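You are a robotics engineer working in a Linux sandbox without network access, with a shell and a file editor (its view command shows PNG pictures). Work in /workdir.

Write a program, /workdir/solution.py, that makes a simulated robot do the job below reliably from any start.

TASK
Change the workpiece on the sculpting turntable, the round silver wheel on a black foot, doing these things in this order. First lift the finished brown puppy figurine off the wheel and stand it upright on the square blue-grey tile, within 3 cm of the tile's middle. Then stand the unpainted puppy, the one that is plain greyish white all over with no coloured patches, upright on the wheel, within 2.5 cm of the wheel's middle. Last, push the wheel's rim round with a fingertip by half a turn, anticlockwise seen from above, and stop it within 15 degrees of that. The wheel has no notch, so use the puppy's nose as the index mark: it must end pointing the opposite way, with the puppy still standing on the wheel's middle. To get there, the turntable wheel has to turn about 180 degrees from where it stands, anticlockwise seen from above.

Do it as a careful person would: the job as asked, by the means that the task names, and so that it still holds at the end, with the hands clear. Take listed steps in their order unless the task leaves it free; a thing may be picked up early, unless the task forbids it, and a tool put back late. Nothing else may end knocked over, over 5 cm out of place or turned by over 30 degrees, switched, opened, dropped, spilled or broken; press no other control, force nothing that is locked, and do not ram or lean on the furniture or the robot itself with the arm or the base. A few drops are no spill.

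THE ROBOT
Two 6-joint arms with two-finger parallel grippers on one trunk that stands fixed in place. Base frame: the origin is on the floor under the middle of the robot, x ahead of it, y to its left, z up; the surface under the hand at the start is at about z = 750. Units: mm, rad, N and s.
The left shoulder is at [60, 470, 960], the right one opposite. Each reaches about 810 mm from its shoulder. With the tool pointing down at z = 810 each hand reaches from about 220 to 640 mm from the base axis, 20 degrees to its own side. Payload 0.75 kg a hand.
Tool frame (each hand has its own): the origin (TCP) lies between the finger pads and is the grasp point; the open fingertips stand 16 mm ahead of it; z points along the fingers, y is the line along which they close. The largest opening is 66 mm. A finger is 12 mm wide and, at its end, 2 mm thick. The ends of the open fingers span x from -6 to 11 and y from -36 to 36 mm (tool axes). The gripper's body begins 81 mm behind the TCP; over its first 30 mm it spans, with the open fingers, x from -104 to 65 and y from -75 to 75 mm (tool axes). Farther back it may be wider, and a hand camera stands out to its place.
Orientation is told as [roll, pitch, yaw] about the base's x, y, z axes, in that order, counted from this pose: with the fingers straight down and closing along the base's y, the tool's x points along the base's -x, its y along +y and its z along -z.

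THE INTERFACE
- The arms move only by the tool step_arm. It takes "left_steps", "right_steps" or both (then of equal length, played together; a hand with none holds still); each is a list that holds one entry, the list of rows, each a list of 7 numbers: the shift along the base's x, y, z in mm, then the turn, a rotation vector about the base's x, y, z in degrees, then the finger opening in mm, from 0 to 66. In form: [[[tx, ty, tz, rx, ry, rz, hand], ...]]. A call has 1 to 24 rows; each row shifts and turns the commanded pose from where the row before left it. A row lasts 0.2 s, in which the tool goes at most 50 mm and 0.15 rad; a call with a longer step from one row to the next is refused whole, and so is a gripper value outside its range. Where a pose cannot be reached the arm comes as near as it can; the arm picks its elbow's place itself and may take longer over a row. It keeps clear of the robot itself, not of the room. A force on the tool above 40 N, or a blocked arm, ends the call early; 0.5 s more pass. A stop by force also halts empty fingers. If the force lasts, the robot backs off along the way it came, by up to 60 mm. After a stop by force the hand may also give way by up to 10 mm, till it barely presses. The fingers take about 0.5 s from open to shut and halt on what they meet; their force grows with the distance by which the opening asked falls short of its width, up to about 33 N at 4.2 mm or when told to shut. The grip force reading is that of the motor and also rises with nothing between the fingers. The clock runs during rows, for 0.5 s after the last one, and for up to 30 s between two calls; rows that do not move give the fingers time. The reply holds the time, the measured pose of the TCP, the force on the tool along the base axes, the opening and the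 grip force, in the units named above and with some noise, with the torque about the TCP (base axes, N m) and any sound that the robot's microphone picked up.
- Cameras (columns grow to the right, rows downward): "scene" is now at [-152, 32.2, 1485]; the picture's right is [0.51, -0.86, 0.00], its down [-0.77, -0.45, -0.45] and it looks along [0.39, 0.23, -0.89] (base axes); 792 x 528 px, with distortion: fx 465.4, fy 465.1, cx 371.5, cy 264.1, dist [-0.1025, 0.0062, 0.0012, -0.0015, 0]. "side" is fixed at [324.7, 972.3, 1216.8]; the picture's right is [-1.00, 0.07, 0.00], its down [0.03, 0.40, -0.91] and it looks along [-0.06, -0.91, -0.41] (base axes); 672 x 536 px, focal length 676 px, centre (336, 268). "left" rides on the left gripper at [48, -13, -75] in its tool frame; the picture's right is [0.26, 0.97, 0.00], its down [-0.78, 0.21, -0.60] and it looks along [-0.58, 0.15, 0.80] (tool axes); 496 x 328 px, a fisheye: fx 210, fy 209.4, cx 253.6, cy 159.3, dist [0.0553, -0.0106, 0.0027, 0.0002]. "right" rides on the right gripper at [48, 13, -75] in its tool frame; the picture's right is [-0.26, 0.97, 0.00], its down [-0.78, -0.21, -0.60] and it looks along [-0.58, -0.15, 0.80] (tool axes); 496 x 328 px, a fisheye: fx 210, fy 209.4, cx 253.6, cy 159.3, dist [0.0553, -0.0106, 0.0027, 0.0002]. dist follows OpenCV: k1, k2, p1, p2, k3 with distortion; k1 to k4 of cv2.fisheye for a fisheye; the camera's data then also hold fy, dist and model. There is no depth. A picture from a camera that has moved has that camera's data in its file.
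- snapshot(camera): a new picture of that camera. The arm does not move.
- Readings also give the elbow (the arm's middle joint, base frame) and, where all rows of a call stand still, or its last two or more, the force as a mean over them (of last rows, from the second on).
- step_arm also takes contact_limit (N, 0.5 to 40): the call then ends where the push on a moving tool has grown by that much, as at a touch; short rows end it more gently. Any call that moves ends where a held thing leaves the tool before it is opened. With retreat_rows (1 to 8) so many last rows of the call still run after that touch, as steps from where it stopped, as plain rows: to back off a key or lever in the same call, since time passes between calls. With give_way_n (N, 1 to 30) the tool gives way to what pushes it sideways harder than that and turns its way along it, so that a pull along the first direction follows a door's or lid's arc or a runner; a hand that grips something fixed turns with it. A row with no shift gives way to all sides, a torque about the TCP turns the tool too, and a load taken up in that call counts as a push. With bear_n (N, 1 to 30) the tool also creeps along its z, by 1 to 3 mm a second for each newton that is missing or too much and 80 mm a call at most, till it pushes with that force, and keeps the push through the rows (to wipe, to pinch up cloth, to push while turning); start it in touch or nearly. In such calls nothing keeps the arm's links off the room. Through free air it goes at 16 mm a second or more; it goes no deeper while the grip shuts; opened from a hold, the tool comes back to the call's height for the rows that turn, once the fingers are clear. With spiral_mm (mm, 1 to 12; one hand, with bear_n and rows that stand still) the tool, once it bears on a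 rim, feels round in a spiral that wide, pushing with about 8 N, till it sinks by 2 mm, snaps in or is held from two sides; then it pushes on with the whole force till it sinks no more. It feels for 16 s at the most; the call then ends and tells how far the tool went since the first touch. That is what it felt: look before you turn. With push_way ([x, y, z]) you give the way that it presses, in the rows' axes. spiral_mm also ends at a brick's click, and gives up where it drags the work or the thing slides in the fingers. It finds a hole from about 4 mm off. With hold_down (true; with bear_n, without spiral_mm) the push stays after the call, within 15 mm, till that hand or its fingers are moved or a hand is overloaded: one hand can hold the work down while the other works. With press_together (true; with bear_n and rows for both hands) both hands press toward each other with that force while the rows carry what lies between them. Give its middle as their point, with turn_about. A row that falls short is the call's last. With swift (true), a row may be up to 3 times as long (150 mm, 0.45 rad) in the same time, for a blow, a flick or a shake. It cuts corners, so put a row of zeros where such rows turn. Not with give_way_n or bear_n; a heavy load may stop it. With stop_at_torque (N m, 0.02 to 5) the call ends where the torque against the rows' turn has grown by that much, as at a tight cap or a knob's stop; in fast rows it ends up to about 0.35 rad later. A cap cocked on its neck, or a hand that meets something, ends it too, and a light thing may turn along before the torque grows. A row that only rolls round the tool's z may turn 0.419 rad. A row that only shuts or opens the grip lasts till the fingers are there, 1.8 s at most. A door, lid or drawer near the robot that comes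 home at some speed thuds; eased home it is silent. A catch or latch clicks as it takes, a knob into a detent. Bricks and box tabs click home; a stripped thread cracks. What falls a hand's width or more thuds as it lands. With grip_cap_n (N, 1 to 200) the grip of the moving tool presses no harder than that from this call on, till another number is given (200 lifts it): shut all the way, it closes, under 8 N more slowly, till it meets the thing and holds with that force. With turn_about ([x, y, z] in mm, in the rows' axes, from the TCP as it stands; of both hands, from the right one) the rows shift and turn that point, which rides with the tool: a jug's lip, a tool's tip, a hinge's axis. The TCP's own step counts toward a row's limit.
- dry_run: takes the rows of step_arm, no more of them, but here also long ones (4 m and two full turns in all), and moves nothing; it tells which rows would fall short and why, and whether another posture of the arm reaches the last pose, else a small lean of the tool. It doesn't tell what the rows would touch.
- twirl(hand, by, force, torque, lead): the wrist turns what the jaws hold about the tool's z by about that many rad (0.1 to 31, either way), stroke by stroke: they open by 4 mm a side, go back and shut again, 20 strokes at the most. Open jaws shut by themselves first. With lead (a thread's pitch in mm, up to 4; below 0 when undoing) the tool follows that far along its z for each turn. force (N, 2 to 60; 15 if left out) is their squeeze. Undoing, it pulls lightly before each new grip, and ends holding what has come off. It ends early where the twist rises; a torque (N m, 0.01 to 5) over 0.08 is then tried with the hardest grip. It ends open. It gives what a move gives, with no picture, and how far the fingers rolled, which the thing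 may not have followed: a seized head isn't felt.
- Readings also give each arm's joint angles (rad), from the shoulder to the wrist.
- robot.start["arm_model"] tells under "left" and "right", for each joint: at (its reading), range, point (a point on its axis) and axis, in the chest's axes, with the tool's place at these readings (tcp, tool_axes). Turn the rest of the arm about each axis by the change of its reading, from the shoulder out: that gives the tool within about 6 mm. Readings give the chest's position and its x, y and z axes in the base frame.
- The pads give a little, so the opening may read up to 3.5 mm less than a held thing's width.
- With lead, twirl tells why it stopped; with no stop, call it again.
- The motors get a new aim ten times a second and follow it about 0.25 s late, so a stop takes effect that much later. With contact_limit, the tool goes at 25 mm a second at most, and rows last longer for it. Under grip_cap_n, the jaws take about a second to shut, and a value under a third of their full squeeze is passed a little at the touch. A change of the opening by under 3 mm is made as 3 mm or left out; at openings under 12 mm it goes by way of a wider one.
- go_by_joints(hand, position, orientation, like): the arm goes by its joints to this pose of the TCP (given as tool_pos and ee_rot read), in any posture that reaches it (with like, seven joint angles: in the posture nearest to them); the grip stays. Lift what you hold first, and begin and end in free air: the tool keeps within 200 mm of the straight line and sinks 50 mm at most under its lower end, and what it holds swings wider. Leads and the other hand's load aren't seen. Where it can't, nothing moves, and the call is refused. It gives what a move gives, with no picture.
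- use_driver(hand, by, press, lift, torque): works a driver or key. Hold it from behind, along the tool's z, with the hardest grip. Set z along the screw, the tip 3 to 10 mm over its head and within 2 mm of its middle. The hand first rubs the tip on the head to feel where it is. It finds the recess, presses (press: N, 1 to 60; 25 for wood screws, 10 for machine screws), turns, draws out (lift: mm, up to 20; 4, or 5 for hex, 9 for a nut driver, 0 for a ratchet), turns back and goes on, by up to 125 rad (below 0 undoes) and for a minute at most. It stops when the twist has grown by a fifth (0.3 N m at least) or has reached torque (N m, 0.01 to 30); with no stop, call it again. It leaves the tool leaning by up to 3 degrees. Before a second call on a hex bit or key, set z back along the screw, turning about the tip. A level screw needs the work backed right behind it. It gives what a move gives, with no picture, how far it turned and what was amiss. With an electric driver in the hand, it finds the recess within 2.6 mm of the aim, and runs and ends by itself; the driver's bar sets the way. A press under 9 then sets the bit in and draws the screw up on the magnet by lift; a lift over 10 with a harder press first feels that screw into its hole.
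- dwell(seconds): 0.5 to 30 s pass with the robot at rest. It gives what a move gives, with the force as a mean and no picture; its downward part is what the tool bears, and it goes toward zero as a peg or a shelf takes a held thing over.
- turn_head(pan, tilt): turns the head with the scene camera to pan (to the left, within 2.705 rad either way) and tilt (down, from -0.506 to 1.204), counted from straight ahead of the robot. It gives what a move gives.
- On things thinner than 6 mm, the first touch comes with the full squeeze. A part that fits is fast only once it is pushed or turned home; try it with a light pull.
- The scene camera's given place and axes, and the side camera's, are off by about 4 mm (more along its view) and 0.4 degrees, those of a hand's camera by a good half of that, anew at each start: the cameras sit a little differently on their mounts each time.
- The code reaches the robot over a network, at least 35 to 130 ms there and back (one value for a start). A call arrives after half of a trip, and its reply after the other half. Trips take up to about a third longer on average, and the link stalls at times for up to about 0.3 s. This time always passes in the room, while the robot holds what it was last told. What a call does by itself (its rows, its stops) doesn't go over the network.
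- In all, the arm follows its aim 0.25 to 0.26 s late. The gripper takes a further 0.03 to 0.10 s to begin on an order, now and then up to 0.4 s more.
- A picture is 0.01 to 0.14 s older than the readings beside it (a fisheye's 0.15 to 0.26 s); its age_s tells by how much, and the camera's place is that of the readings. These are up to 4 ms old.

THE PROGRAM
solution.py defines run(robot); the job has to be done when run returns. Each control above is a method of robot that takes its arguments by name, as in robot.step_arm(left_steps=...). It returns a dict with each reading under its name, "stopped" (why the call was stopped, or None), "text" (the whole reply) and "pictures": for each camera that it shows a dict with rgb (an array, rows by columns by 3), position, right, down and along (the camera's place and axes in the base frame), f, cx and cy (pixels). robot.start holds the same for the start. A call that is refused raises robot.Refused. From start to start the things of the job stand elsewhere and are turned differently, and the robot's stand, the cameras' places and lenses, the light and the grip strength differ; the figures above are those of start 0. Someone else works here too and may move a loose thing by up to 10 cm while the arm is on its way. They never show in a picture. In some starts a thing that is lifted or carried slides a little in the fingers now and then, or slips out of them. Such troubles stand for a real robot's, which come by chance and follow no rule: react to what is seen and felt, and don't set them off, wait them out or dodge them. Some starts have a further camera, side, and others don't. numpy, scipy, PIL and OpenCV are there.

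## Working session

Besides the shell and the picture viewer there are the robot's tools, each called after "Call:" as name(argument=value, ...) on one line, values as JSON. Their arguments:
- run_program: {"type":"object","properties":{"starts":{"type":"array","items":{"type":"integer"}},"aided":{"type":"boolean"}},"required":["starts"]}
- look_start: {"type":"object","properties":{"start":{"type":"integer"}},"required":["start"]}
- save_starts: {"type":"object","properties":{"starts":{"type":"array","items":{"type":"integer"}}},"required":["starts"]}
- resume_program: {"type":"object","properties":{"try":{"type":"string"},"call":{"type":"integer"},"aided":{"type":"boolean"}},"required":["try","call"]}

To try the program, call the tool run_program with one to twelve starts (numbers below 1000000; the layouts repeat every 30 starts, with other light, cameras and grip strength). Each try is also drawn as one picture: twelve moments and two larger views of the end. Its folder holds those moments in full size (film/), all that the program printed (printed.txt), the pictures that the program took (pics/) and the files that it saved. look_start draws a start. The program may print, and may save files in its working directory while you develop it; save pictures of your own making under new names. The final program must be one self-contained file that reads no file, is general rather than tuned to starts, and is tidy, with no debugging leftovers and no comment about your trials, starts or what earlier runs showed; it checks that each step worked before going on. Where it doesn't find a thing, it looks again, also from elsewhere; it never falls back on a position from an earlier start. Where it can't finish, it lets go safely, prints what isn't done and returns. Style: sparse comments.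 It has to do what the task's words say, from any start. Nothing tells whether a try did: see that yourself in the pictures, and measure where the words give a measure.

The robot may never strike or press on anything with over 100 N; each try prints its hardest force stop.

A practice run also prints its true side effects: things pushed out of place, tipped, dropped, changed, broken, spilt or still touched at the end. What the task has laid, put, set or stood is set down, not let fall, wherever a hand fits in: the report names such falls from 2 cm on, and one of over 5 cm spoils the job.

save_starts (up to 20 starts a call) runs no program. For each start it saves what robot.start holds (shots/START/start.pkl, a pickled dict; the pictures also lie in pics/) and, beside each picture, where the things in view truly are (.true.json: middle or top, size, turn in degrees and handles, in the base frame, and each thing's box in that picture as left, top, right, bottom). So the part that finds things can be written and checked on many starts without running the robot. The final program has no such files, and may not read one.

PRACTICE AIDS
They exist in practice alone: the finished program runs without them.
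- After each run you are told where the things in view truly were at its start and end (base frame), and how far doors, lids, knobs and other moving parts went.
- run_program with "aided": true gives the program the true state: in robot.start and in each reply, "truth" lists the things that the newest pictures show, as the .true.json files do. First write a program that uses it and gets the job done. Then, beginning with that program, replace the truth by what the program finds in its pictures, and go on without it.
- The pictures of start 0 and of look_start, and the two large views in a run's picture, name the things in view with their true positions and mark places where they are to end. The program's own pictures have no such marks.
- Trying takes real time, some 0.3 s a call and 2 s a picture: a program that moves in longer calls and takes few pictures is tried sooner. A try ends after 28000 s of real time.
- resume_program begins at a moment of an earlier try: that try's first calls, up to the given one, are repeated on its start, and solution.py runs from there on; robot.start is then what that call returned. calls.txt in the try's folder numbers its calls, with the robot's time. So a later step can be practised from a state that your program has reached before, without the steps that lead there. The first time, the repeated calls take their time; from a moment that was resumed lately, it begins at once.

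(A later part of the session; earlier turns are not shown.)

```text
truly, at the end (base frame, mm): brown puppy figurine middle [275.0, 135.0, 782.0], turned 31.0 degrees; grey work tile middle [272.0, 140.0, 753.0], turned 39.0 degrees; unpainted puppy figurine middle [368.0, -57.0, 817.0], turned 28.0 degrees; sculpting turntable top [370.0, -50.0, 791.0], turned -90.0 degrees; turntable wheel middle [370.0, -50.0, 786.0], turned to 180.1 degrees (shut 0.0, open 360.0); steel tool cup middle [470.0, 305.0, 795.0], turned 90.0 degrees; patterned mug middle [470.0, 563.0, 797.0], turned 150.0 degrees; peach clay ball middle [562.0, 410.0, 765.0]; small wire coil middle [564.0, 408.0, 755.0], turned 90.0 degrees; yellow clay punch middle [573.0, 478.0, 763.0], turned 90.0 degrees; red clay punch middle [578.0, 466.0, 763.0], turned 90.0 degrees; small clear box middle [575.0, 472.0, 759.0], turned 125.0 degrees; white clay disc middle [598.0, 333.0, 754.0]; crumpled tissue middle [582.0, 276.0, 760.0]; clay flower pot middle [575.0, -240.0, 775.0], turned 90.0 degrees; long-nose pliers handle middle [624.0, 493.0, 755.0], turned to -0.0 degrees (shut 0.0, open 14.0)
truly, parts that move: turntable wheel turns from 0 (shut) to 360 (open) degrees: 0 at the start, -3.2 to 180.1 on the way, 180.1 at the end; long-nose pliers handle turns from 0 (shut) to 14 (open) degrees: -0 at the start, -0 to -0 on the way, -0 at the end
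rr [0. 2. 0.] spin -0.0
[59] watch b m 0.84 true [275.0, 135.0, 782.0] tilt 0 err [-1.7  0.7 -0.4] dh 1.5 mytilt 0.0
[59] plan right [ 448.4 -237.4  784. ] yaw 8 lean 15 54
[85] cal right 7 [-1.  -0.8  0.6  4.1 -1.4  1.7  0.9 -0.8  0.3  0.   0.   0. ] 0.8 wheel err [1.7 4.8 0. ] tile err [0. 2. 0.] spin -0.0
[88] watch u m 0.70 true [435.0, -236.0, 776.0] tilt 0 err [ 5.4  2.1 -0.4] dh 1.0 mytilt 0.0
[88] plan right [ 441.2 -234.2  784. ] yaw 10 lean 15 54
[94] watch u m 0.33 true [435.0, -236.0, 776.0] tilt 0 err [ 3.8  3.2 -0.4] dh 2.3 mytilt 0.0
[100] watch u m 0.27 true [435.0, -236.0, 776.0] tilt 0 err [ 4.5  3.4 -0.4] dh 0.8 mytilt 0.0
[103] hold u m 0.78 open 23.9 chg [-1.7 -0.9 -2.6  6.6 -1.1  4.3] true [431.0, -238.0, 849.0] tilt 6 err [3.5 3.4 0.7] dh 0.9 mytilt 5.9
[106] hold u m 0.70 open 23.9 chg [ 0.6 -0.2 -0.7 -0.1 -1.  -1.1] true [366.0, -61.0, 853.0] tilt 1 err [1.7 3.6 1.2] dh 1.9 mytilt 0.6
[106] goal True wheel err [2.3 5.3 0.2] tile err [0. 2. 0.] spin -0.0
[108] hold u m 0.64 open 23.9 chg [-0.1 -0.1 -0.1 -0.3  0.2 -0.4] true [371.0, -48.0, 837.0] tilt 2 err [2.1 3.4 1.6] dh 2.3 mytilt 0.3
[119] touch gap 14.1 lag0 2.2 dz [ 0.2  1.5  3.7  5.1  6.1  8.5 10.9 12.6 12.8 13. ] Fz [ 4.8  4.9  4.6  4.6  5.4  5.8  5.8  6.1  7.2 10.2]
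[123] goal True wheel err [3.1 3.3 1.6] tile err [0. 2. 0.] spin -1.1
[123] watch u m 0.73 true [372.0, -43.0, 817.0] tilt 0 err [3.  3.1 1.2] dh 1.4 mytilt 0.0
[125] goal True wheel err [2.7 3.3 0.1] tile err [0. 2. 0.] spin -1.1
[125] watch u m 0.66 true [372.0, -43.0, 817.0] tilt 0 err [ 2.3  2.8 -0.3] dh 1.0 mytilt 0.0
[138] touch gap 12.7 lag0 5.7 dz [ 1.4  3.2  5.9  8.2  9.9  9.9 10.   9.9] Fz [ 5.4  5.6  4.8  4.6  5.2  6.   9.2 10.2]
[141] stroke 64.0
[144] goal True wheel err [ 2.5  4.8 -1.1] tile err [0. 2. 0.] spin 61.4
[144] watch u m 0.71 true [365.0, -45.0, 817.0] tilt 0 err [ 2.1  4.8 -1.5] dh 0.4 mytilt 0.0
[156] touch gap 13.5 lag0 6.0 dz [1.2 3.5 6.2 7.8 9.8 9.8 9.6 9.8] Fz [ 6.6  6.   6.   5.5  7.1  8.1 10.5 11.5]
[159] stroke 62.8
[162] goal True wheel err [ 1.3  4.4 -1.5] tile err [0. 2. 0.] spin 122.0
[162] watch u m 0.79 true [363.0, -52.0, 817.0] tilt 0 err [ 1.3  4.3 -1.9] dh 0.7 mytilt 0.0
[173] touch gap 12.8 lag0 6.4 dz [3.5 5.  5.4 8.5 8.6 8.5 8.6] Fz [ 6.4  5.2  5.6  5.9  7.5  9.6 11. ]
[176] stroke 61.3
[179] goal True wheel err [ 2.8  4.6 -0. ] tile err [0. 2. 0.] spin 180.1
[179] watch u m 0.73 true [368.0, -57.0, 817.0] tilt 0 err [ 3.1  4.4 -0.4] dh -0.6 mytilt 0.0
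[181] cpu 37

start 4: the program ran to its end; ended at 575 s after 211 calls; force stops 0; side effects: blank puppy tipped; picture: runs/007_start4/film.png
truly, at the start (base frame, mm): brown puppy figurine middle [368.0, 0.0, 817.0], turned 90.0 degrees; grey work tile middle [343.0, 162.0, 753.0], turned 159.0 degrees; unpainted puppy figurine middle [295.0, -214.0, 776.0], turned -110.0 degrees; sculpting turntable top [370.0, 0.0, 791.0], turned 90.0 degrees; turntable wheel middle [370.0, 0.0, 786.0], turned to 0.0 degrees (shut 0.0, open 360.0); sculpting turntable middle [370.0, 0.0, 765.0], turned 90.0 degrees; clay pebble pot middle [569.0, -134.0, 775.0], turned 130.0 degrees; clay berry pot middle [563.0, -78.0, 775.0], turned 170.0 degrees; clay flower pot middle [575.0, -190.0, 775.0], turned 90.0 degrees; checked drying tray middle [560.0, -90.0, 754.0], turned 90.0 degrees; steel tool cup middle [470.0, 355.0, 795.0], turned 90.0 degrees
truly, at the end (base frame, mm): brown puppy figurine middle [349.0, 154.0, 782.0], turned 163.0 degrees; grey work tile middle [343.0, 162.0, 753.0], turned 159.0 degrees; unpainted puppy figurine middle [411.0, -4.0, 806.0], turned -102.0 degrees; sculpting turntable top [370.0, 0.0, 791.0], turned 90.0 degrees; turntable wheel middle [370.0, 0.0, 786.0], turned to 0.1 degrees (shut 0.0, open 360.0); steel tool cup middle [470.0, 355.0, 795.0], turned 90.0 degrees; patterned mug middle [470.0, 613.0, 797.0], turned 150.0 degrees; peach clay ball middle [562.0, 460.0, 765.0]; small wire coil middle [564.0, 458.0, 755.0], turned 90.0 degrees; yellow clay punch middle [573.0, 528.0, 763.0], turned 90.0 degrees; red clay punch middle [578.0, 516.0, 763.0], turned 90.0 degrees; small clear box middle [575.0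, 522.0, 759.0], turned 125.0 degrees; crumpled tissue middle [582.0, 326.0, 760.0]; white clay disc middle [598.0, 383.0, 754.0]; short pink modelling tool middle [644.0, 462.0, 754.0], turned 96.0 degrees; long-nose pliers handle middle [624.0, 543.0, 755.0], turned to -0.0 degrees (shut 0.0, open 14.0)
truly, parts that move: turntable wheel turns from 0 (shut) to 360 (open) degrees: 0 at the start, 0 to 0.1 on the way, 0.1 at the end; long-nose pliers handle turns from 0 (shut) to 14 (open) degrees: -0 at the start, -0 to -0 on the way, -0 at the end
 again: the unpainted puppy is not where it was
[152] survey wheel err [2. 6. 0.] tile err [3. 2. 0.] spin 0.1 
      unpainted puppy true [411.0, -4.0, 806.0] tilt 85 err [122.2  91.8 -40.5] dh -71.4 mytilt 90.5
[152] plan left [520.3  86.9 771. ] yaw -176 lean -15 66
[157] watch u m 0.46 true [411.0, -4.0, 806.0] tilt 85 err [156.9 137.5 -31.8] dh 139.4 mytilt 102.4
[157] plan left [560.1 127.8 770.3] yaw 39 lean 45 56
[163]   ! watch Setback the unpainted puppy is not where it was
Trying again: the unpainted puppy is not where it was
[168] survey wheel err [2. 6. 0.] tile err [3. 2. 0.] spin 0.1 
      unpainted puppy true [411.0, -4.0, 806.0] tilt 85 err [  90.3 -552.6  -34.9] dh -69.2 mytilt 96.7
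[168] plan right [ 490.2 -560.1  770.9] yaw -164 lean -30 63
Trying again: a pose was out of reach
[178] survey wheel err [2. 6. 0.] tile err [3. 2. 0.] spin 0.1 
      unpainted puppy true [411.0, -4.0, 806.0] tilt 85 err [120.7  90.7 -36.7] dh -35.9 mytilt 108.5
[178] plan left [519.   85.8 771.1] yaw -177 lean -20 65
[183]   ! watch Setback the unpainted puppy is not where it was
Trying again: the unpainted puppy is not where it was
[189] survey wheel err [2. 6. 0.] tile err [3. 2. 0.] spin 0.1 
      unpainted puppy true [411.0, -4.0, 806.0] tilt 85 err [121.2  91.3 -38.7] dh -53.0 mytilt 98.6
[189] plan left [519.   86.9 771.1] yaw -178 lean -20 65
[194]   ! watch Setback the unpainted puppy is not where it was
Trying again: the unpainted puppy is not where it was
[200] survey wheel err [2. 6. 0.] tile err [3. 2. 0.] spin 0.1 
      unpainted puppy true [411.0, -4.0, 806.0] tilt 85 err [  3.2 -24.    1.8] dh 56.9 mytilt 80.6
[200] plan right [404.7 -35.6 812.5] yaw 39 lean 25 66
[205]   ! watch Setback the unpainted puppy is not where it was
Trying again: the unpainted puppy is not where it was
[211] survey wheel err [2. 6. 0.] tile err [3. 2. 0.] spin 0.1 
      unpainted puppy true [411.0, -4.0, 806.0] tilt 85 err [  84.3 -551.4  -35.6] dh -59.2 mytilt 91.3
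Traceback (most recent call last):
  File "solution.py", line 1028, in run
    try: _run(Spy(robot))
         ~~~~^^^^^^^^^^^^
  File "solution.py", line 971, in run
    Job(robot).run()
    ~~~~~~~~~~~~~~^^
  File "solution.py", line 964, in run
    self.transfer(WHITE)
    ~~~~~~~~~~~~~^^^^^^^
  File "solution.py", line 922, in transfer
    raise Unfinished(f"the {puppy} could not be set down on its goal")
<run_path>.Unfinished: the unpainted puppy could not be set down on its goal

[211] cpu 273

start 5: the program ran to its end; ended at 297 s after 195 calls; force stops 0; side effects: none; picture: runs/007_start5/film.png
truly, at the start (base frame, mm): brown puppy figurine middle [368.0, -50.0, 817.0], turned 90.0 degrees; grey work tile middle [305.0, 129.0, 753.0], turned -158.0 degrees; unpainted puppy figurine middle [275.0, -274.0, 776.0], turned 16.0 degrees; sculpting turntable top [370.0, -50.0, 791.0], turned 90.0 degrees; turntable wheel middle [370.0, -50.0, 786.0], turned to 0.0 degrees (shut 0.0, open 360.0); sculpting turntable middle [370.0, -50.0, 765.0], turned 90.0 degrees; steel tool cup middle [470.0, 305.0, 795.0], turned 90.0 degrees; clay pebble pot middle [569.0, -184.0, 775.0], turned 130.0 degrees; clay flower pot middle [575.0, -240.0, 775.0], turned 90.0 degrees; clay berry pot middle [563.0, -128.0, 775.0], turned 170.0 degrees; black saucepan middle [705.0, 79.0, 817.0], turned -36.0 degrees; crumpled tissue middle [582.0, 276.0, 760.0]; white tile middle [638.0, 122.0, 755.0], turned 93.0 degrees; checked drying tray middle [560.0, -140.0, 754.0], turned 90.0 degrees; white clay disc middle [598.0, 333.0, 754.0]
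truly, at the end (base frame, mm): brown puppy figurine middle [303.0, 128.0, 782.0], turned 173.0 degrees; grey work tile middle [305.0, 129.0, 753.0], turned -158.0 degrees; unpainted puppy figurine middle [368.0, -52.0, 817.0], turned -163.0 degrees; sculpting turntable top [369.0, -51.0, 791.0], turned -87.0 degrees; turntable wheel middle [369.0, -51.0, 786.0], turned to 183.3 degrees (shut 0.0, open 360.0); steel tool cup middle [470.0, 305.0, 795.0], turned 90.0 degrees; patterned mug middle [470.0, 564.0, 797.0], turned 150.0 degrees; peach clay ball middle [562.0, 411.0, 765.0]; small wire coil middle [564.0, 408.0, 755.0], turned 90.0 degrees; yellow clay punch middle [572.0, 478.0, 763.0], turned 90.0 degrees; red clay punch middle [577.0, 466.0, 763.0], turned 90.0 degrees; small clear box middle [575.0, 472.0, 759.0], turned 125.0 degrees; white clay disc middle [598.0, 333.0, 754.0]; crumpled tissue middle [582.0, 276.0, 760.0]; clay flower pot middle [575.0, -240.0, 775.0], turned 90.0 degrees; long-nose pliers handle middle [624.0, 494.0, 755.0], turned to -0.0 degrees (shut 0.0, open 14.0)
truly, parts that move: turntable wheel turns from 0 (shut) to 360 (open) degrees: 0 at the start, -0.6 to 183.3 on the way, 183.3 at the end; long-nose pliers handle turns from 0 (shut) to 14 (open) degrees: -0 at the start, -0 to -0 on the way, -0 at the end
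 b m 0.88 true [303.0, 128.0, 782.0] tilt 0 err [ 2.   2.7 -0.4] dh 0.8 mytilt 0.0
[61] plan right [ 281.4 -279.6  783.9] yaw 15 lean 0 54
[86] cal right 7 [ 0.5 -0.2  0.5 -2.  -0.   3.1  0.1  0.7  1.4 -0.   0.2  0. ] 0.8 wheel err [ 0.2 -0.5  0. ] tile err [1. 5. 0.] spin -0.6
[91] watch u m 0.75 true [275.0, -274.0, 776.0] tilt 0 err [ 2.7 -1.5 -0.4] dh -0.7 mytilt 0.0
[91] plan right [ 277.6 -275.1  783.9] yaw 15 lean 0 54
[94] watch u m 0.78 true [275.0, -274.0, 776.0] tilt 0 err [-0.4 -1.9 -0.4] dh 0.2 mytilt 0.0
[97] watch u m 0.85 true [275.0, -274.0, 776.0] tilt 0 err [ 1.2 -1.8 -0.4] dh 0.9 mytilt 0.0
[105] hold u m 0.90 open 24.6 chg [ 0.8 -2.1  0.3 -0.8  0.7  4. ] true [278.0, -275.0, 859.0] tilt 0 err [ 0.2 -2.6 -0.2] dh -1.5 mytilt 1.0
[109] hold u m 0.72 open 24.6 chg [ 0.3  0.3  0.3 -0.1 -0.2 -0.7] true [369.0, -48.0, 853.0] tilt 0 err [ 1.6 -2.1  0.2] dh -0.1 mytilt 0.2
[109] goal True wheel err [ 0.9 -1.6  0.1] tile err [1. 5. 0.] spin -0.6
[112] hold u m 0.40 open 24.6 chg [ 1.  -0.2 -1.4  0.9 -1.   1.1] true [369.0, -48.0, 837.0] tilt 0 err [ 0.  -2.4  2.5] dh -1.3 mytilt 1.3
[121] touch gap 12.4 lag0 3.4 dz [ 2.3  4.9  5.7  7.3  9.8 10.7 10.7 10.9] Fz [ 5.3  4.8  6.4  4.2  5.6  7.1  9.8 10.7]
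[125] goal True wheel err [ 2.3 -1.4  3.8] tile err [1. 5. 0.] spin 3.5
[125] watch u m 0.73 true [372.0, -49.0, 817.0] tilt 0 err [ 1.5 -1.8  3.4] dh -0.5 mytilt 0.0
[131] goal True wheel err [ 0.6 -2.4 -2.1] tile err [1. 5. 0.] spin 3.5
[131] watch u m 0.70 true [372.0, -49.0, 817.0] tilt 0 err [ 0.4 -2.9 -2.5] dh -1.1 mytilt 0.0
[143] touch gap 13.0 lag0 5.7 dz [3.  5.2 7.  8.7 9.1 9.3 9.3] Fz [ 6.5  5.2  5.3  6.3  7.7  8.8 11.3]
[146] stroke 64.0
[150] goal True wheel err [ 0.3 -1.7 -0.1] tile err [1. 5. 0.] spin 65.2
[150] watch u m 0.72 true [370.0, -48.0, 817.0] tilt 0 err [ 0.2 -2.4 -0.5] dh -1.3 mytilt 0.0
[164] touch gap 13.6 lag0 4.8 dz [ 1.8  3.5  6.3  7.6  9.4 11.4 11.7 11.7 11.9] Fz [ 6.1  5.4  5.7  5.6  5.   6.3  8.1  9.3 10.8]
[167] stroke 63.1
[171] goal True wheel err [-0.2 -0.8 -0.3] tile err [1. 5. 0.] spin 126.8
[171] watch u m 0.79 true [368.0, -50.0, 817.0] tilt 0 err [ 0.2 -1.  -0.7] dh 0.3 mytilt 0.0
[185] touch gap 13.8 lag0 4.6 dz [ 1.8  4.3  6.7  8.2  9.9 12.  11.9 12.  11.8] Fz [ 5.8  5.5  5.8  5.7  6.8  6.8  8.7  9.2 10.6]
[188] stroke 59.6
[192] goal True wheel err [ 0.3 -0.6  0.2] tile err [1. 5. 0.] spin 183.3
[192] watch u m 0.71 true [368.0, -52.0, 817.0] tilt 0 err [-0.3 -0.8 -0.2] dh 0.9 mytilt 0.0
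[195] cpu 18

start 6: the program ran to its end; ended at 268 s after 196 calls; force stops 0; side effects: none; picture: runs/007_start6/film.png
truly, at the start (base frame, mm): brown puppy figurine middle [368.0, 0.0, 817.0], turned 90.0 degrees; grey work tile middle [272.0, 238.0, 753.0], turned 165.0 degrees; unpainted puppy figurine middle [280.0, -217.0, 776.0], turned 142.0 degrees; sculpting turntable top [370.0, 0.0, 791.0], turned 90.0 degrees; turntable wheel middle [370.0, 0.0, 786.0], turned to 0.0 degrees (shut 0.0, open 360.0); sculpting turntable middle [370.0, 0.0, 765.0], turned 90.0 degrees; clay pebble pot middle [569.0, -134.0, 775.0], turned 130.0 degrees; clay berry pot middle [563.0, -78.0, 775.0], turned 170.0 degrees; clay flower pot middle [575.0, -190.0, 775.0], turned 90.0 degrees; checked drying tray middle [560.0, -90.0, 754.0], turned 90.0 degrees; steel tool cup middle [470.0, 355.0, 795.0], turned 90.0 degrees
truly, at the end (base frame, mm): brown puppy figurine middle [273.0, 241.0, 782.0], turned -154.0 degrees; grey work tile middle [272.0, 238.0, 753.0], turned 165.0 degrees; unpainted puppy figurine middle [366.0, -1.0, 817.0], turned -144.0 degrees; sculpting turntable top [370.0, -1.0, 791.0], turned -108.0 degrees; turntable wheel middle [370.0, -1.0, 786.0], turned to 162.0 degrees (shut 0.0, open 360.0); steel tool cup middle [470.0, 355.0, 795.0], turned 90.0 degrees; patterned mug middle [470.0, 613.0, 797.0], turned 150.0 degrees; peach clay ball middle [562.0, 460.0, 765.0]; small wire coil middle [564.0, 458.0, 755.0], turned 90.0 degrees; small clear box middle [575.0, 522.0, 759.0], turned 125.0 degrees; crumpled tissue middle [582.0, 326.0, 760.0]; white clay disc middle [598.0, 383.0, 754.0]; short pink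 modelling tool middle [644.0, 462.0, 754.0], turned 96.0 degrees; long-nose pliers handle middle [624.0, 543.0, 755.0], turned to -0.0 degrees (shut 0.0, open 14.0); yellow paint dish middle [645.0, -360.0, 756.0], turned 90.0 degrees; clay flower pot middle [575.0, -190.0, 775.0], turned 90.0 degrees
truly, parts that move: turntable wheel turns from 0 (shut) to 360 (open) degrees: 0 at the start, -21 to 162 on the way, 162 at the end; long-nose pliers handle turns from 0 (shut) to 14 (open) degrees: -0 at the start, -0 to -0 on the way, -0 at the end
 tilt 0 err [-0.4  6.1 -0.4] dh 1.2 mytilt 0.0
[64] plan right [ 284.7 -223.8  784. ] yaw 143 lean 15 54
[91] cal right 7 [ 1.6 -0.2  0.6 -3.3 -2.9 -1.6  2.5  1.8 -5.6 -0.   0.1 -0. ] 1.9 wheel err [-0.2  1.1  0. ] tile err [-2.  6.  0.] spin 0.1
[96] watch u m 0.66 true [280.0, -217.0, 776.0] tilt 0 err [ 6.7  0.7 -0.4] dh 0.0 mytilt 0.0
[96] plan right [ 285.8 -216.2  784. ] yaw 142 lean 15 54
[99] watch u m 0.65 true [280.0, -217.0, 776.0] tilt 0 err [ 3.9 -1.5 -0.4] dh 0.9 mytilt 0.0
[105] watch u m 0.74 true [280.0, -217.0, 776.0] tilt 0 err [ 3.5 -1.1 -0.4] dh 0.7 mytilt 0.0
[108] hold u m 0.66 open 24.5 chg [-0.1 -0.3  0.7 -0.  -0.2  0.4] true [279.0, -218.0, 854.0] tilt 1 err [ 4.9 -1.2 -1. ] dh 0.6 mytilt 1.5
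[111] hold u m 0.69 open 24.5 chg [ 0.6 -0.6 -1.   0.   0.9 -4.3] true [364.0, -8.0, 852.0] tilt 1 err [ 0.8 -1.1  0.9] dh 2.0 mytilt 0.4
[111] goal True wheel err [ 0.9  1.  -0. ] tile err [-2.  6.  0.] spin 0.1
[113] hold u m 0.64 open 24.5 chg [-0.3 -0.5  0.8 -0.1 -0.5 -0.2] true [369.0, 2.0, 837.0] tilt 1 err [ 1.1 -0.9  1. ] dh 2.2 mytilt 0.5
[124] touch gap 12.8 lag0 -3.4 dz [ 1.7  2.5  4.2  5.8  7.4  9.  10.7 12.1 12.  12.1] Fz [3.2 3.5 3.9 5.  4.4 4.4 4.  6.  8.4 8.5]
[128] goal True wheel err [2.5 0.1 3.5] tile err [-2.  6.  0.] spin -16.3
[128] watch u m 0.73 true [374.0, 0.0, 817.0] tilt 0 err [ 1.9 -0.2  3.1] dh -0.2 mytilt 0.0
[134] goal True wheel err [ 0.2  6.3 -0.5] tile err [-2.  6.  0.] spin -16.3
[134] watch u m 0.72 true [374.0, 0.0, 817.0] tilt 0 err [-0.5  5.9 -0.9] dh 0.1 mytilt 0.0
[149] touch gap 14.8 lag0 6.6 dz [2.5 3.8 6.1 7.8 9.1 9.1 9.  9.  9.  9.2 9.2] Fz [ 5.8  5.6  4.9  6.   5.9  8.7  9.8 11.3 12.  13.8 15.7]
[152] stroke 64.0
[155] goal True wheel err [ 0.2  5.9 -1.5] tile err [-2.  6.  0.] spin 44.0
[155] watch u m 0.64 true [372.0, 3.0, 817.0] tilt 0 err [-0.5  5.9 -1.9] dh 3.5 mytilt 0.0
[169] touch gap 13.2 lag0 6.5 dz [1.6 4.2 5.9 6.4 6.5 6.3 6.3 6.4 6.3] Fz [ 6.1  6.8  5.9  7.6  9.2 10.1 11.3 12.1 14.1]
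[172] stroke 62.3
[175] goal True wheel err [ 0.3  6.8 -2.8] tile err [-2.  6.  0.] spin 104.1
[175] watch u m 0.67 true [368.0, 3.0, 817.0] tilt 0 err [ 0.3  7.  -3.2] dh 2.2 mytilt 0.0
[189] touch gap 13.0 lag0 6.0 dz [2.  3.5 4.9 5.  5.  4.9 5.2 4.9 5. ] Fz [ 5.9  6.4  6.9  8.3  9.2 10.4 12.  13.3 14.6]
[192] stroke 61.9
[195] goal True wheel err [-0.8  7.5 -4.3] tile err [-2.  6.  0.] spin 162.0
[195] watch u m 0.74 true [366.0, -1.0, 817.0] tilt 0 err [-0.7  7.4 -4.7] dh 1.1 mytilt 0.0
[196] cpu 20

start 7: the program ran to its end; ended at 303 s after 195 calls; force stops 0; side effects: none; picture: runs/007_start7/film.png
truly, at the start (base frame, mm): brown puppy figurine middle [368.0, 50.0, 817.0], turned 90.0 degrees; grey work tile middle [300.0, 272.0, 753.0], turned -30.0 degrees; unpainted puppy figurine middle [289.0, -174.0, 776.0], turned 136.0 degrees; sculpting turntable top [370.0, 50.0, 791.0], turned 90.0 degrees; turntable wheel middle [370.0, 50.0, 786.0], turned to 0.0 degrees (shut 0.0, open 360.0); clay flower pot middle [575.0, -140.0, 775.0], turned 90.0 degrees; clay pebble pot middle [569.0, -84.0, 775.0], turned 130.0 degrees; clay berry pot middle [563.0, -28.0, 775.0], turned 170.0 degrees; sculpting turntable middle [370.0, 50.0, 765.0], turned 90.0 degrees; checked drying tray middle [560.0, -40.0, 754.0], turned 90.0 degrees; pink paint dish middle [645.0, -235.0, 756.0], turned 90.0 degrees; steel tool cup middle [470.0, 405.0, 795.0], turned 90.0 degrees; yellow paint dish middle [645.0, -310.0, 756.0], turned 90.0 degrees; black saucepan middle [705.0, 179.0, 817.0], turned -36.0 degrees; white tile middle [638.0, 222.0, 755.0], turned 93.0 degrees; crumpled tissue middle [582.0, 376.0, 760.0]
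truly, at the end (base frame, mm): brown puppy figurine middle [303.0, 269.0, 782.0], turned 84.0 degrees; grey work tile middle [300.0, 272.0, 753.0], turned -29.0 degrees; unpainted puppy figurine middle [368.0, 50.0, 817.0], turned -137.0 degrees; sculpting turntable top [369.0, 51.0, 791.0], turned -93.0 degrees; turntable wheel middle [369.0, 51.0, 786.0], turned to 177.2 degrees (shut 0.0, open 360.0); steel tool cup middle [470.0, 405.0, 795.0], turned 90.0 degrees; peach clay ball middle [562.0, 510.0, 765.0]; patterned mug middle [470.0, 663.0, 797.0], turned 150.0 degrees; small wire coil middle [564.0, 508.0, 755.0], turned 90.0 degrees; crumpled tissue middle [582.0, 376.0, 760.0]; white clay disc middle [598.0, 433.0, 754.0]; short pink modelling tool middle [644.0, 512.0, 754.0], turned 96.0 degrees; yellow paint dish middle [645.0, -310.0, 756.0], turned 90.0 degrees; long-nose pliers handle middle [624.0, 593.0, 755.0], turned to -0.0 degrees (shut 0.0, open 14.0); clay flower pot middle [575.0, -140.0, 775.0], turned 90.0 degrees; pink paint dish middle [645.0, -235.0, 756.0], turned 90.0 degrees
truly, parts that move: turntable wheel turns from 0 (shut) to 360 (open) degrees: 0 at the start, -10.3 to 177.2 on the way, 177.2 at the end; long-nose pliers handle turns from 0 (shut) to 14 (open) degrees: -0 at the start, -0 to -0 on the way, -0 at the end
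 watch b m 0.82 true [303.0, 269.0, 782.0] tilt 0 err [ 6.5 -5.2 -0.4] dh 0.1 mytilt 0.0
[56] plan right [ 290.2 -175.6  784.1] yaw 137 lean 20 54
[88] cal right 7 [-1.7 -0.  -0.5  2.1  1.9 -0.  -0.6 -2.1 -1.2 -0.3 -0.2  0. ] 1.5 wheel err [ 1.7 -1.2  0. ] tile err [ 4. -4.  0.] spin -10.3
[92] watch u m 0.73 true [289.0, -174.0, 776.0] tilt 0 err [ 2.1 -3.  -0.4] dh 0.5 mytilt 0.0
[92] plan right [ 290.  -176.6  784.1] yaw 136 lean 20 54
[95] watch u m 0.69 true [289.0, -174.0, 776.0] tilt 0 err [ 2.6 -1.  -0.4] dh -0.3 mytilt 0.0
[97] watch u m 0.38 true [289.0, -174.0, 776.0] tilt 0 err [ 4.9 -3.3 -0.4] dh -0.1 mytilt 0.0
[105] hold u m 0.62 open 25.1 chg [-3.9 -2.4  2.8 -1.4 -2.2 -0.8] true [287.0, -175.0, 851.0] tilt 3 err [ 1.4 -0.4 -1.6] dh 3.6 mytilt 3.7
[112] hold u m 0.57 open 25.1 chg [ 1.7  1.  -1.3  0.1  0.1  1.8] true [356.0, 44.0, 849.0] tilt 2 err [ 4.  -2.8 -0.4] dh 1.7 mytilt 0.5
[112] goal True wheel err [ 4.3 -3.2  0.6] tile err [ 4. -4.  0.] spin -10.3
[115] hold u m 0.54 open 25.1 chg [-0.   0.3  1.2  0.1  0.2 -1.6] true [370.0, 51.0, 840.0] tilt 2 err [ 4.1 -3.1 -1.4] dh 2.9 mytilt 0.6
[127] touch gap 13.5 lag0 4.4 dz [ 2.3  4.5  5.9  7.7 11.2 12.  14.3 15.5 15.5 15.4] Fz [4.6 5.  5.1 4.6 3.7 5.2 5.7 6.4 7.3 8.3]
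[131] goal True wheel err [ 3.6 -1.4  5.4] tile err [ 4. -4.  0.] spin -1.4
[131] watch u m 0.29 true [371.0, 51.0, 817.0] tilt 0 err [ 3.2 -2.2  5. ] dh 0.4 mytilt 0.0
[138] goal True wheel err [ 3.2 -3.6 -0.2] tile err [ 4. -4.  0.] spin -1.4
[138] watch u m 0.70 true [371.0, 51.0, 817.0] tilt 0 err [ 3.1 -4.2 -0.6] dh -1.0 mytilt 0.0
[151] touch gap 14.1 lag0 3.8 dz [ 1.8  4.5  7.4  8.9 10.4 11.3 11.3 11.4] Fz [ 4.5  5.5  4.7  5.4  6.8  7.8  8.3 10.1]
[154] stroke 64.0
[157] goal True wheel err [ 3.4 -2.7 -1. ] tile err [ 4. -4.  0.] spin 62.2
[157] watch u m 0.62 true [370.0, 52.0, 817.0] tilt 0 err [ 3.4 -3.5 -1.4] dh 1.2 mytilt 0.0
[169] touch gap 12.5 lag0 2.6 dz [2.9 4.5 6.2 8.9 8.9 8.9 8.8] Fz [5.9 4.6 4.2 6.1 7.1 8.9 9.8]
[172] stroke 60.9
[175] goal True wheel err [ 3.6 -4.2 -0.7] tile err [ 4. -4.  0.] spin 120.3
[175] watch u m 0.69 true [368.0, 51.0, 817.0] tilt 0 err [ 4.5 -3.3 -1.1] dh 1.0 mytilt 0.0
[188] touch gap 12.6 lag0 2.7 dz [2.2 3.9 7.  8.3 9.3 9.3 9.4 9.3] Fz [ 4.4  5.   5.3  5.1  6.5  6.8  8.6 10.9]
[191] stroke 60.0
[194] goal True wheel err [ 4.  -3.9 -0.8] tile err [ 4. -4.  0.] spin 177.2
[194] watch u m 0.71 true [368.0, 50.0, 817.0] tilt 0 err [ 3.5 -3.6 -1.2] dh -1.0 mytilt 0.0
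[195] cpu 41

start 8: the program ran to its end; ended at 252 s after 187 calls; force stops 0; side effects: none; picture: runs/007_start8/film.png
truly, at the start (base frame, mm): brown puppy figurine middle [368.0, -50.0, 817.0], turned 90.0 degrees; grey work tile middle [309.0, 126.0, 753.0], turned -91.0 degrees; unpainted puppy figurine middle [337.0, -280.0, 776.0], turned -72.0 degrees; sculpting turntable top [370.0, -50.0, 791.0], turned 90.0 degrees; turntable wheel middle [370.0, -50.0, 786.0], turned to 0.0 degrees (shut 0.0, open 360.0); sculpting turntable middle [370.0, -50.0, 765.0], turned 90.0 degrees; steel tool cup middle [470.0, 305.0, 795.0], turned 90.0 degrees; clay berry pot middle [563.0, -128.0, 775.0], turned 170.0 degrees; clay pebble pot middle [569.0, -184.0, 775.0], turned 130.0 degrees; checked drying tray middle [560.0, -140.0, 754.0], turned 90.0 degrees; clay flower pot middle [575.0, -240.0, 775.0], turned 90.0 degrees; black saucepan middle [705.0, 79.0, 817.0], turned -36.0 degrees; white tile middle [638.0, 122.0, 755.0], turned 93.0 degrees; crumpled tissue middle [582.0, 276.0, 760.0]; white clay disc middle [598.0, 333.0, 754.0]
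truly, at the end (base frame, mm): brown puppy figurine middle [310.0, 129.0, 782.0], turned -179.0 degrees; grey work tile middle [309.0, 126.0, 753.0], turned -91.0 degrees; unpainted puppy figurine middle [369.0, -54.0, 817.0], turned 50.0 degrees; sculpting turntable top [370.0, -51.0, 791.0], turned -87.0 degrees; turntable wheel middle [370.0, -51.0, 786.0], turned to 182.5 degrees (shut 0.0, open 360.0); steel tool cup middle [470.0, 305.0, 795.0], turned 90.0 degrees; patterned mug middle [470.0, 563.0, 797.0], turned 150.0 degrees; peach clay ball middle [562.0, 410.0, 765.0]; small wire coil middle [564.0, 408.0, 755.0], turned 90.0 degrees; yellow clay punch middle [573.0, 478.0, 763.0], turned 90.0 degrees; red clay punch middle [578.0, 466.0, 763.0], turned 90.0 degrees; small clear box middle [575.0, 472.0, 759.0], turned 125.0 degrees; clay flower pot middle [575.0, -240.0, 775.0], turned 90.0 degrees; white clay disc middle [598.0, 333.0, 754.0]; crumpled tissue middle [582.0, 276.0, 760.0]; long-nose pliers handle middle [624.0, 493.0, 755.0], turned to -0.0 degrees (shut 0.0, open 14.0)
truly, parts that move: turntable wheel turns from 0 (shut) to 360 (open) degrees: 0 at the start, -1.1 to 182.5 on the way, 182.5 at the end; long-nose pliers handle turns from 0 (shut) to 14 (open) degrees: -0 at the start, -0 to -0 on the way, -0 at the end
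 [310.0, 129.0, 782.0] tilt 0 err [ 1.7  2.3 -0.4] dh -0.3 mytilt 0.0
[62] plan right [ 333.2 -279.9  783.9] yaw 106 lean 5 54
[87] cal right 7 [-0.8 -0.4  0.   2.5  1.6  1.5 -1.5 -1.1  1.5 -0.  -0.1  0. ] 0.9 wheel err [-3.6  1.9  0. ] tile err [-1.  2.  0.] spin -0.8
[91] watch u m 0.71 true [337.0, -280.0, 776.0] tilt 0 err [-2.4  0.8 -0.4] dh 0.3 mytilt 0.0
[91] plan right [ 335.  -278.8  783.9] yaw 108 lean 5 54
[94] watch u m 0.70 true [337.0, -280.0, 776.0] tilt 0 err [-3.5  1.  -0.4] dh -0.5 mytilt 0.0
[98] watch u m 0.78 true [337.0, -280.0, 776.0] tilt 0 err [-3.   1.7 -0.4] dh 0.2 mytilt 0.0
[103] hold u m 0.64 open 23.8 chg [-0.1 -1.8 -2.2  5.1 -1.5 -5.2] true [337.0, -280.0, 854.0] tilt 4 err [-4.   1.5 -0.1] dh 0.2 mytilt 4.4
[106] hold u m 0.70 open 23.4 chg [-2.4  0.1 -0.8  0.2 -3.7 -2.8] true [373.0, -55.0, 856.0] tilt 2 err [-2.6  1.   0.4] dh -0.5 mytilt 3.3
[106] goal True wheel err [-3.1  2.1  0.1] tile err [-1.  2.  0.] spin -0.8
[108] hold u m 0.77 open 23.4 chg [ 1.  -0.1 -0.6  0.5  0.7  0.9] true [371.0, -49.0, 839.0] tilt 1 err [-3.3  1.2  0.9] dh -1.2 mytilt 0.1
[118] touch gap 11.1 lag0 3.1 dz [ 2.2  2.7  4.3  6.7  8.2 10.2 10.3 10.3] Fz [ 3.3  5.   4.8  4.9  4.1  9.9 10.1 12.9]
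[122] goal True wheel err [-2.   2.3  3.3] tile err [-1.  2.  0.] spin 1.1
[122] watch u m 0.62 true [370.0, -47.0, 817.0] tilt 0 err [-2.1  2.   2.9] dh 1.3 mytilt 0.0
[127] goal True wheel err [-3.   1.5  0.4] tile err [-1.  2.  0.] spin 1.1
[127] watch u m 0.67 true [370.0, -47.0, 817.0] tilt 0 err [-3.1  1.2  0. ] dh 0.6 mytilt 0.0
[140] touch gap 12.4 lag0 4.9 dz [ 2.3  4.2  5.6  7.5 10.  10.3 10.2 10.3] Fz [5.9 4.7 5.2 5.6 6.1 7.2 8.3 9.3]
[143] stroke 64.0
[147] goal True wheel err [-3.1  1.1 -0.3] tile err [-1.  2.  0.] spin 62.0
[147] watch u m 0.80 true [368.0, -49.0, 817.0] tilt 0 err [-4.1  1.5 -0.7] dh -0.2 mytilt 0.0
[160] touch gap 13.2 lag0 6.6 dz [ 1.7  3.7  5.9  7.6  9.6 10.5 10.3 10.3 10.4] Fz [ 5.8  6.2  5.7  5.3  6.3  6.2  7.6 10.8 12.1]
[163] stroke 63.9
[166] goal True wheel err [-3.9  1.7 -1.2] tile err [-1.  2.  0.] spin 122.7
[166] watch u m 0.78 true [367.0, -52.0, 817.0] tilt 0 err [-3.7  0.7 -1.6] dh -0.4 mytilt 0.0
[178] touch gap 13.6 lag0 6.7 dz [2.  4.1 6.9 8.5 9.9 9.8 9.7 9.8] Fz [ 6.1  6.1  5.4  4.8  6.8  8.7 10.7 11.1]
[181] stroke 63.1
[185] goal True wheel err [-3.7  1.6 -0.4] tile err [-1.  2.  0.] spin 182.5
[185] watch u m 0.73 true [369.0, -54.0, 817.0] tilt 0 err [-2.8  1.2 -0.8] dh -1.8 mytilt 0.0
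[187] cpu 16

start 9: the program ran to its end; ended at 423 s after 246 calls; force stops 0; side effects: none; picture: runs/007_start9/film.png
truly, at the start (base frame, mm): brown puppy figurine middle [418.0, -50.0, 817.0], turned 90.0 degrees; grey work tile middle [360.0, 157.0, 753.0], turned 13.0 degrees; unpainted puppy figurine middle [311.0, -107.0, 776.0], turned -118.0 degrees; sculpting turntable top [420.0, -50.0, 791.0], turned 90.0 degrees; turntable wheel middle [420.0, -50.0, 786.0], turned to 0.0 degrees (shut 0.0, open 360.0); sculpting turntable middle [420.0, -50.0, 765.0], turned 90.0 degrees; clay flower pot middle [625.0, -240.0, 775.0], turned 90.0 degrees; clay pebble pot middle [619.0, -184.0, 775.0], turned 130.0 degrees; steel tool cup middle [520.0, 305.0, 795.0], turned 90.0 degrees; clay berry pot middle [613.0, -128.0, 775.0], turned 170.0 degrees; checked drying tray middle [610.0, -140.0, 754.0], turned 90.0 degrees; pink paint dish middle [695.0, -335.0, 756.0], turned 90.0 degrees; crumpled tissue middle [632.0, 276.0, 760.0]; yellow paint dish middle [695.0, -410.0, 756.0], turned 90.0 degrees; white tile middle [688.0, 122.0, 755.0], turned 93.0 degrees; black saucepan middle [755.0, 79.0, 817.0], turned -36.0 degrees
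truly, at the end (base frame, mm): brown puppy figurine middle [356.0, 154.0, 782.0], turned 179.0 degrees; grey work tile middle [360.0, 157.0, 753.0], turned 13.0 degrees; unpainted puppy figurine middle [421.0, -49.0, 817.0], turned 12.0 degrees; sculpting turntable top [419.0, -51.0, 791.0], turned -82.0 degrees; turntable wheel middle [419.0, -51.0, 786.0], turned to 188.3 degrees (shut 0.0, open 360.0); steel tool cup middle [520.0, 305.0, 795.0], turned 90.0 degrees; patterned mug middle [520.0, 563.0, 797.0], turned 150.0 degrees; peach clay ball middle [612.0, 410.0, 765.0]; small wire coil middle [614.0, 408.0, 755.0], turned 90.0 degrees; yellow clay punch middle [623.0, 478.0, 763.0], turned 90.0 degrees; red clay punch middle [628.0, 466.0, 763.0], turned 90.0 degrees; small clear box middle [625.0, 472.0, 759.0], turned 125.0 degrees; white clay disc middle [648.0, 333.0, 754.0]; crumpled tissue middle [632.0, 276.0, 760.0]; clay flower pot middle [625.0, -240.0, 775.0], turned 90.0 degrees; long-nose pliers handle middle [674.0, 493.0, 755.0], turned to -0.0 degrees (shut 0.0, open 14.0)
truly, parts that move: turntable wheel turns from 0 (shut) to 360 (open) degrees: 0 at the start, -1.3 to 188.3 on the way, 188.3 at the end; long-nose pliers handle turns from 0 (shut) to 14 (open) degrees: -0 at the start, -0 to -0 on the way, -0 at the end
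5.8  6.4  5.3  4.4  5.5  7.   9.5 10.8]
[138] goal True wheel err [-0.3 -0.7  1.1] tile err [0. 3. 0.] spin 4.3
[138] watch u m 0.59 true [409.0, -40.0, 817.0] tilt 0 err [-0.6  0.1  0.7] dh 0.2 mytilt 0.0
[138] plan right [409.1 -40.  826.1] yaw 32 lean 10 54
[141] watch u m 0.63 true [409.0, -40.0, 817.0] tilt 0 err [-2.3 -1.5  0.7] dh 0.8 mytilt 0.0
[141] plan right [407.9 -41.4 826.2] yaw 32 lean 20 54
[144] watch u m 0.39 true [409.0, -40.0, 817.0] tilt 0 err [-2.8 -2.3  0.7] dh 0.1 mytilt 0.0
[147] watch u m 0.39 true [409.0, -40.0, 817.0] tilt 0 err [-4.4 -2.8  0.7] dh 1.2 mytilt 0.0
[155] hold u m 0.60 open 24.8 chg [ -2.3  -2.    3.8  -1.5 -10.  -11. ] true [412.0, -41.0, 859.0] tilt 4 err [-2.7 -2.6 -3.3] dh 5.3 mytilt 10.0
[159] hold u m 0.00 open 24.5 chg [0. 0. 0. 0. 0. 0.] true [417.0, -49.0, 854.0] tilt 8 err [-2.4 -2.6 -2.1] dh 5.0 mytilt 0.7
[159] goal True wheel err [-2.1 -1.  -0.5] tile err [0. 3. 0.] spin 4.3
[162] hold u m 0.00 open 24.5 chg [0. 0. 0. 0. 0. 0.] true [422.0, -49.0, 840.0] tilt 8 err [-3.5 -1.4 -1.9] dh 4.8 mytilt 0.3
[173] touch gap 13.1 lag0 11.2 dz [ 2.3  4.9  6.5  8.7 10.3 11.7 13.3 13.4 13.4] Fz [ 4.9  4.3  5.   6.   5.1  6.5  7.6 10.  12.5]
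[177] goal True wheel err [-1.  -1.7  1.4] tile err [0. 3. 0.] spin 6.0
[177] watch u m 0.67 true [418.0, -52.0, 817.0] tilt 0 err [-1.8 -1.   1. ] dh -0.3 mytilt 0.0
[182] goal True wheel err [-1.2 -1.4 -0.6] tile err [0. 3. 0.] spin 6.0
[182] watch u m 0.68 true [418.0, -52.0, 817.0] tilt 0 err [-1.1 -0.9 -1. ] dh 3.1 mytilt 0.0
[194] touch gap 12.8 lag0 12.1 dz [ 2.3  5.1  7.4  9.4 11.9 12.5 12.5 12.7] Fz [5.8 5.3 4.7 5.9 5.5 6.7 7.5 6.5]
[197] stroke 64.0
[201] goal True wheel err [-1.5 -2.1 -0.7] tile err [0. 3. 0.] spin 65.4
[201] watch u m 0.72 true [420.0, -53.0, 817.0] tilt 0 err [-1.3 -1.1 -1.1] dh 0.6 mytilt 0.0
[215] touch gap 12.6 lag0 11.2 dz [ 1.1  3.   4.1  6.8  8.6 10.4 12.4 12.2 12.4 12.2] Fz [ 5.8  5.7  5.9  5.9  5.4  5.4  7.4  7.6  9.2 10. ]
[218] stroke 65.3
[222] goal True wheel err [-2.  -1.3 -0.8] tile err [0. 3. 0.] spin 126.4
[222] watch u m 0.71 true [422.0, -51.0, 817.0] tilt 0 err [-1.7 -1.8 -1.2] dh 0.3 mytilt 0.0
[236] touch gap 11.7 lag0 10.4 dz [ 0.3  2.2  3.8  5.6  8.4 10.4 11.4 11.4 11.3 11.3] Fz [ 6.4  5.1  5.7  5.5  6.   5.7  6.   7.  10.5 11.2]
[239] stroke 65.8
[243] goal True wheel err [-1.1 -1.9 -0.3] tile err [0. 3. 0.] spin 188.3
[243] watch u m 0.67 true [421.0, -49.0, 817.0] tilt 0 err [-1.2 -2.3 -0.7] dh -0.8 mytilt 0.0
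[246] cpu 77

start 10: the program ran to its end; ended at 257 s after 199 calls; force stops 0; side effects: none; picture: runs/007_start10/film.png
truly, at the start (base frame, mm): brown puppy figurine middle [368.0, 50.0, 817.0], turned 90.0 degrees; grey work tile middle [324.0, 372.0, 753.0], turned 174.0 degrees; unpainted puppy figurine middle [301.0, -136.0, 776.0], turned -82.0 degrees; sculpting turntable top [370.0, 50.0, 791.0], turned 90.0 degrees; turntable wheel middle [370.0, 50.0, 786.0], turned to 0.0 degrees (shut 0.0, open 360.0); steel tool cup middle [470.0, 405.0, 795.0], turned 90.0 degrees; crumpled tissue middle [582.0, 376.0, 760.0]; black saucepan middle [705.0, 179.0, 817.0], turned -36.0 degrees; white tile middle [638.0, 222.0, 755.0], turned 93.0 degrees; sculpting turntable middle [370.0, 50.0, 765.0], turned 90.0 degrees; white clay disc middle [598.0, 433.0, 754.0]; peach clay ball middle [562.0, 510.0, 765.0]; small wire coil middle [564.0, 508.0, 755.0], turned 90.0 degrees; orange plastic scraper middle [691.0, 368.0, 759.0], turned -167.0 degrees; clay berry pot middle [563.0, -28.0, 775.0], turned 170.0 degrees; spray button middle [749.0, 458.0, 849.0], slid to -0.0 (shut 0.0, open 4.0)
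truly, at the end (base frame, mm): brown puppy figurine middle [318.0, 366.0, 782.0], turned 148.0 degrees; grey work tile middle [324.0, 372.0, 753.0], turned 174.0 degrees; unpainted puppy figurine middle [366.0, 50.0, 817.0], turned 48.0 degrees; sculpting turntable top [369.0, 51.0, 791.0], turned -87.0 degrees; turntable wheel middle [369.0, 51.0, 786.0], turned to 183.0 degrees (shut 0.0, open 360.0); steel tool cup middle [470.0, 405.0, 795.0], turned 90.0 degrees; peach clay ball middle [562.0, 510.0, 765.0]; crumpled tissue middle [582.0, 376.0, 760.0]; small wire coil middle [564.0, 508.0, 755.0], turned 90.0 degrees; patterned mug middle [470.0, 663.0, 797.0], turned 150.0 degrees; white clay disc middle [598.0, 433.0, 754.0]; short pink modelling tool middle [644.0, 512.0, 754.0], turned 96.0 degrees; yellow paint dish middle [645.0, -310.0, 756.0], turned 90.0 degrees; long-nose pliers handle middle [624.0, 593.0, 755.0], turned to -0.0 degrees (shut 0.0, open 14.0); clay flower pot middle [575.0, -140.0, 775.0], turned 90.0 degrees; pink paint dish middle [645.0, -235.0, 756.0], turned 90.0 degrees
truly, parts that move: turntable wheel turns from 0 (shut) to 360 (open) degrees: 0 at the start, -2.2 to 183 on the way, 183 at the end; spray button slides from 0 (shut) to 4 (open) mm: -0 at the start, -0 to -0 on the way, -0 at the end; long-nose pliers handle turns from 0 (shut) to 14 (open) degrees: -0 at the start, -0 to -0 on the way, -0 at the end
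ilt 0 err [-6.8  2.3 -0.4] dh -0.7 mytilt 0.0
[67] plan right [ 296.5 -135.2  784. ] yaw 99 lean 15 54
[94] cal right 7 [-0.5 -0.1 -0.8  3.7  2.  -0.6 -0.2  1.6  4.2  0.1 -0.1 -0. ] 1.2 wheel err [-7.   4.6  0. ] tile err [-6.  0.  0.] spin 1.0
[98] watch u m 0.77 true [301.0, -136.0, 776.0] tilt 0 err [-4.4  6.4 -0.4] dh -1.1 mytilt 0.0
[98] plan right [ 297.  -128.8  784. ] yaw 96 lean 15 54
[103] watch u m 0.72 true [301.0, -136.0, 776.0] tilt 0 err [-5.3  5.9 -0.4] dh -0.8 mytilt 0.0
[106] watch u m 0.66 true [301.0, -136.0, 776.0] tilt 0 err [-3.9  7.4 -0.4] dh -0.6 mytilt 0.0
[111] hold u m 0.81 open 24.4 chg [ 2.4 -1.3 -3.3  4.7 -0.6  2.8] true [300.0, -138.0, 847.0] tilt 2 err [-6.2  4.2  1.9] dh -1.6 mytilt 2.1
[114] hold u m 0.73 open 24.4 chg [-0.8  0.7  1.3 -1.4  0.3 -1.1] true [366.0, 41.0, 850.0] tilt 1 err [-8.3  6.2  0.4] dh -0.1 mytilt 1.4
[114] goal True wheel err [-6.   5.2  0.6] tile err [-6.  0.  0.] spin 1.0
[117] hold u m 0.73 open 24.4 chg [-0.1 -0.1 -0.2  0.7 -0.3  1. ] true [374.0, 52.0, 839.0] tilt 1 err [-8.2  5.4  0.4] dh -1.5 mytilt 0.9
[128] touch gap 11.7 lag0 2.9 dz [ 1.9  2.   4.5  6.   8.   9.6 11.6 11.4 11.5] Fz [3.4 4.5 4.8 4.4 5.3 5.9 6.2 7.4 9. ]
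[132] goal True wheel err [-7.6  6.   3.9] tile err [-6.  0.  0.] spin 2.9
[132] watch u m 0.58 true [373.0, 51.0, 817.0] tilt 0 err [-8.2  6.   3.5] dh 0.1 mytilt 0.0
[138] goal True wheel err [-6.8  4.8 -0.6] tile err [-6.  0.  0.] spin 2.9
[138] watch u m 0.67 true [373.0, 51.0, 817.0] tilt 0 err [-6.9  5.2 -1. ] dh 0.3 mytilt 0.0
[153] touch gap 13.4 lag0 5.0 dz [1.2 3.  5.1 6.7 7.5 7.3 7.6 7.4 7.2 7.3] Fz [ 6.   5.8  6.2  6.9  8.7  9.4 11.5 12.8 14.5 15.3]
[156] stroke 64.0
[159] goal True wheel err [-6.6  4.9 -0.8] tile err [-6.  0.  0.] spin 61.9
[159] watch u m 0.64 true [370.0, 54.0, 817.0] tilt 0 err [-7.1  3.9 -1.2] dh -0.9 mytilt 0.0
[172] touch gap 13.4 lag0 6.8 dz [3.2 4.2 7.4 7.3 7.4 7.2 7.3 7.2 7.3] Fz [ 5.   6.   6.6  8.2  9.4 11.5 12.9 14.9 15.9]
[175] stroke 65.1
[178] goal True wheel err [-6.6  4.5 -1.7] tile err [-6.  0.  0.] spin 120.8
[178] watch u m 0.63 true [367.0, 53.0, 817.0] tilt 0 err [-6.9  3.6 -2.1] dh -0.0 mytilt 0.0
[192] touch gap 13.9 lag0 4.4 dz [1.4 2.6 5.  6.5 6.8 6.9 6.9 6.7 6.7 6.9] Fz [ 5.2  6.3  6.   6.3  8.5  9.8 10.6 11.7 13.3 14.6]
[195] stroke 67.3
[198] goal True wheel err [-7.   5.1 -1.5] tile err [-6.  0.  0.] spin 183.0
[198] watch u m 0.67 true [366.0, 50.0, 817.0] tilt 0 err [-6.8  4.4 -1.9] dh -0.3 mytilt 0.0
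[199] cpu 20
```

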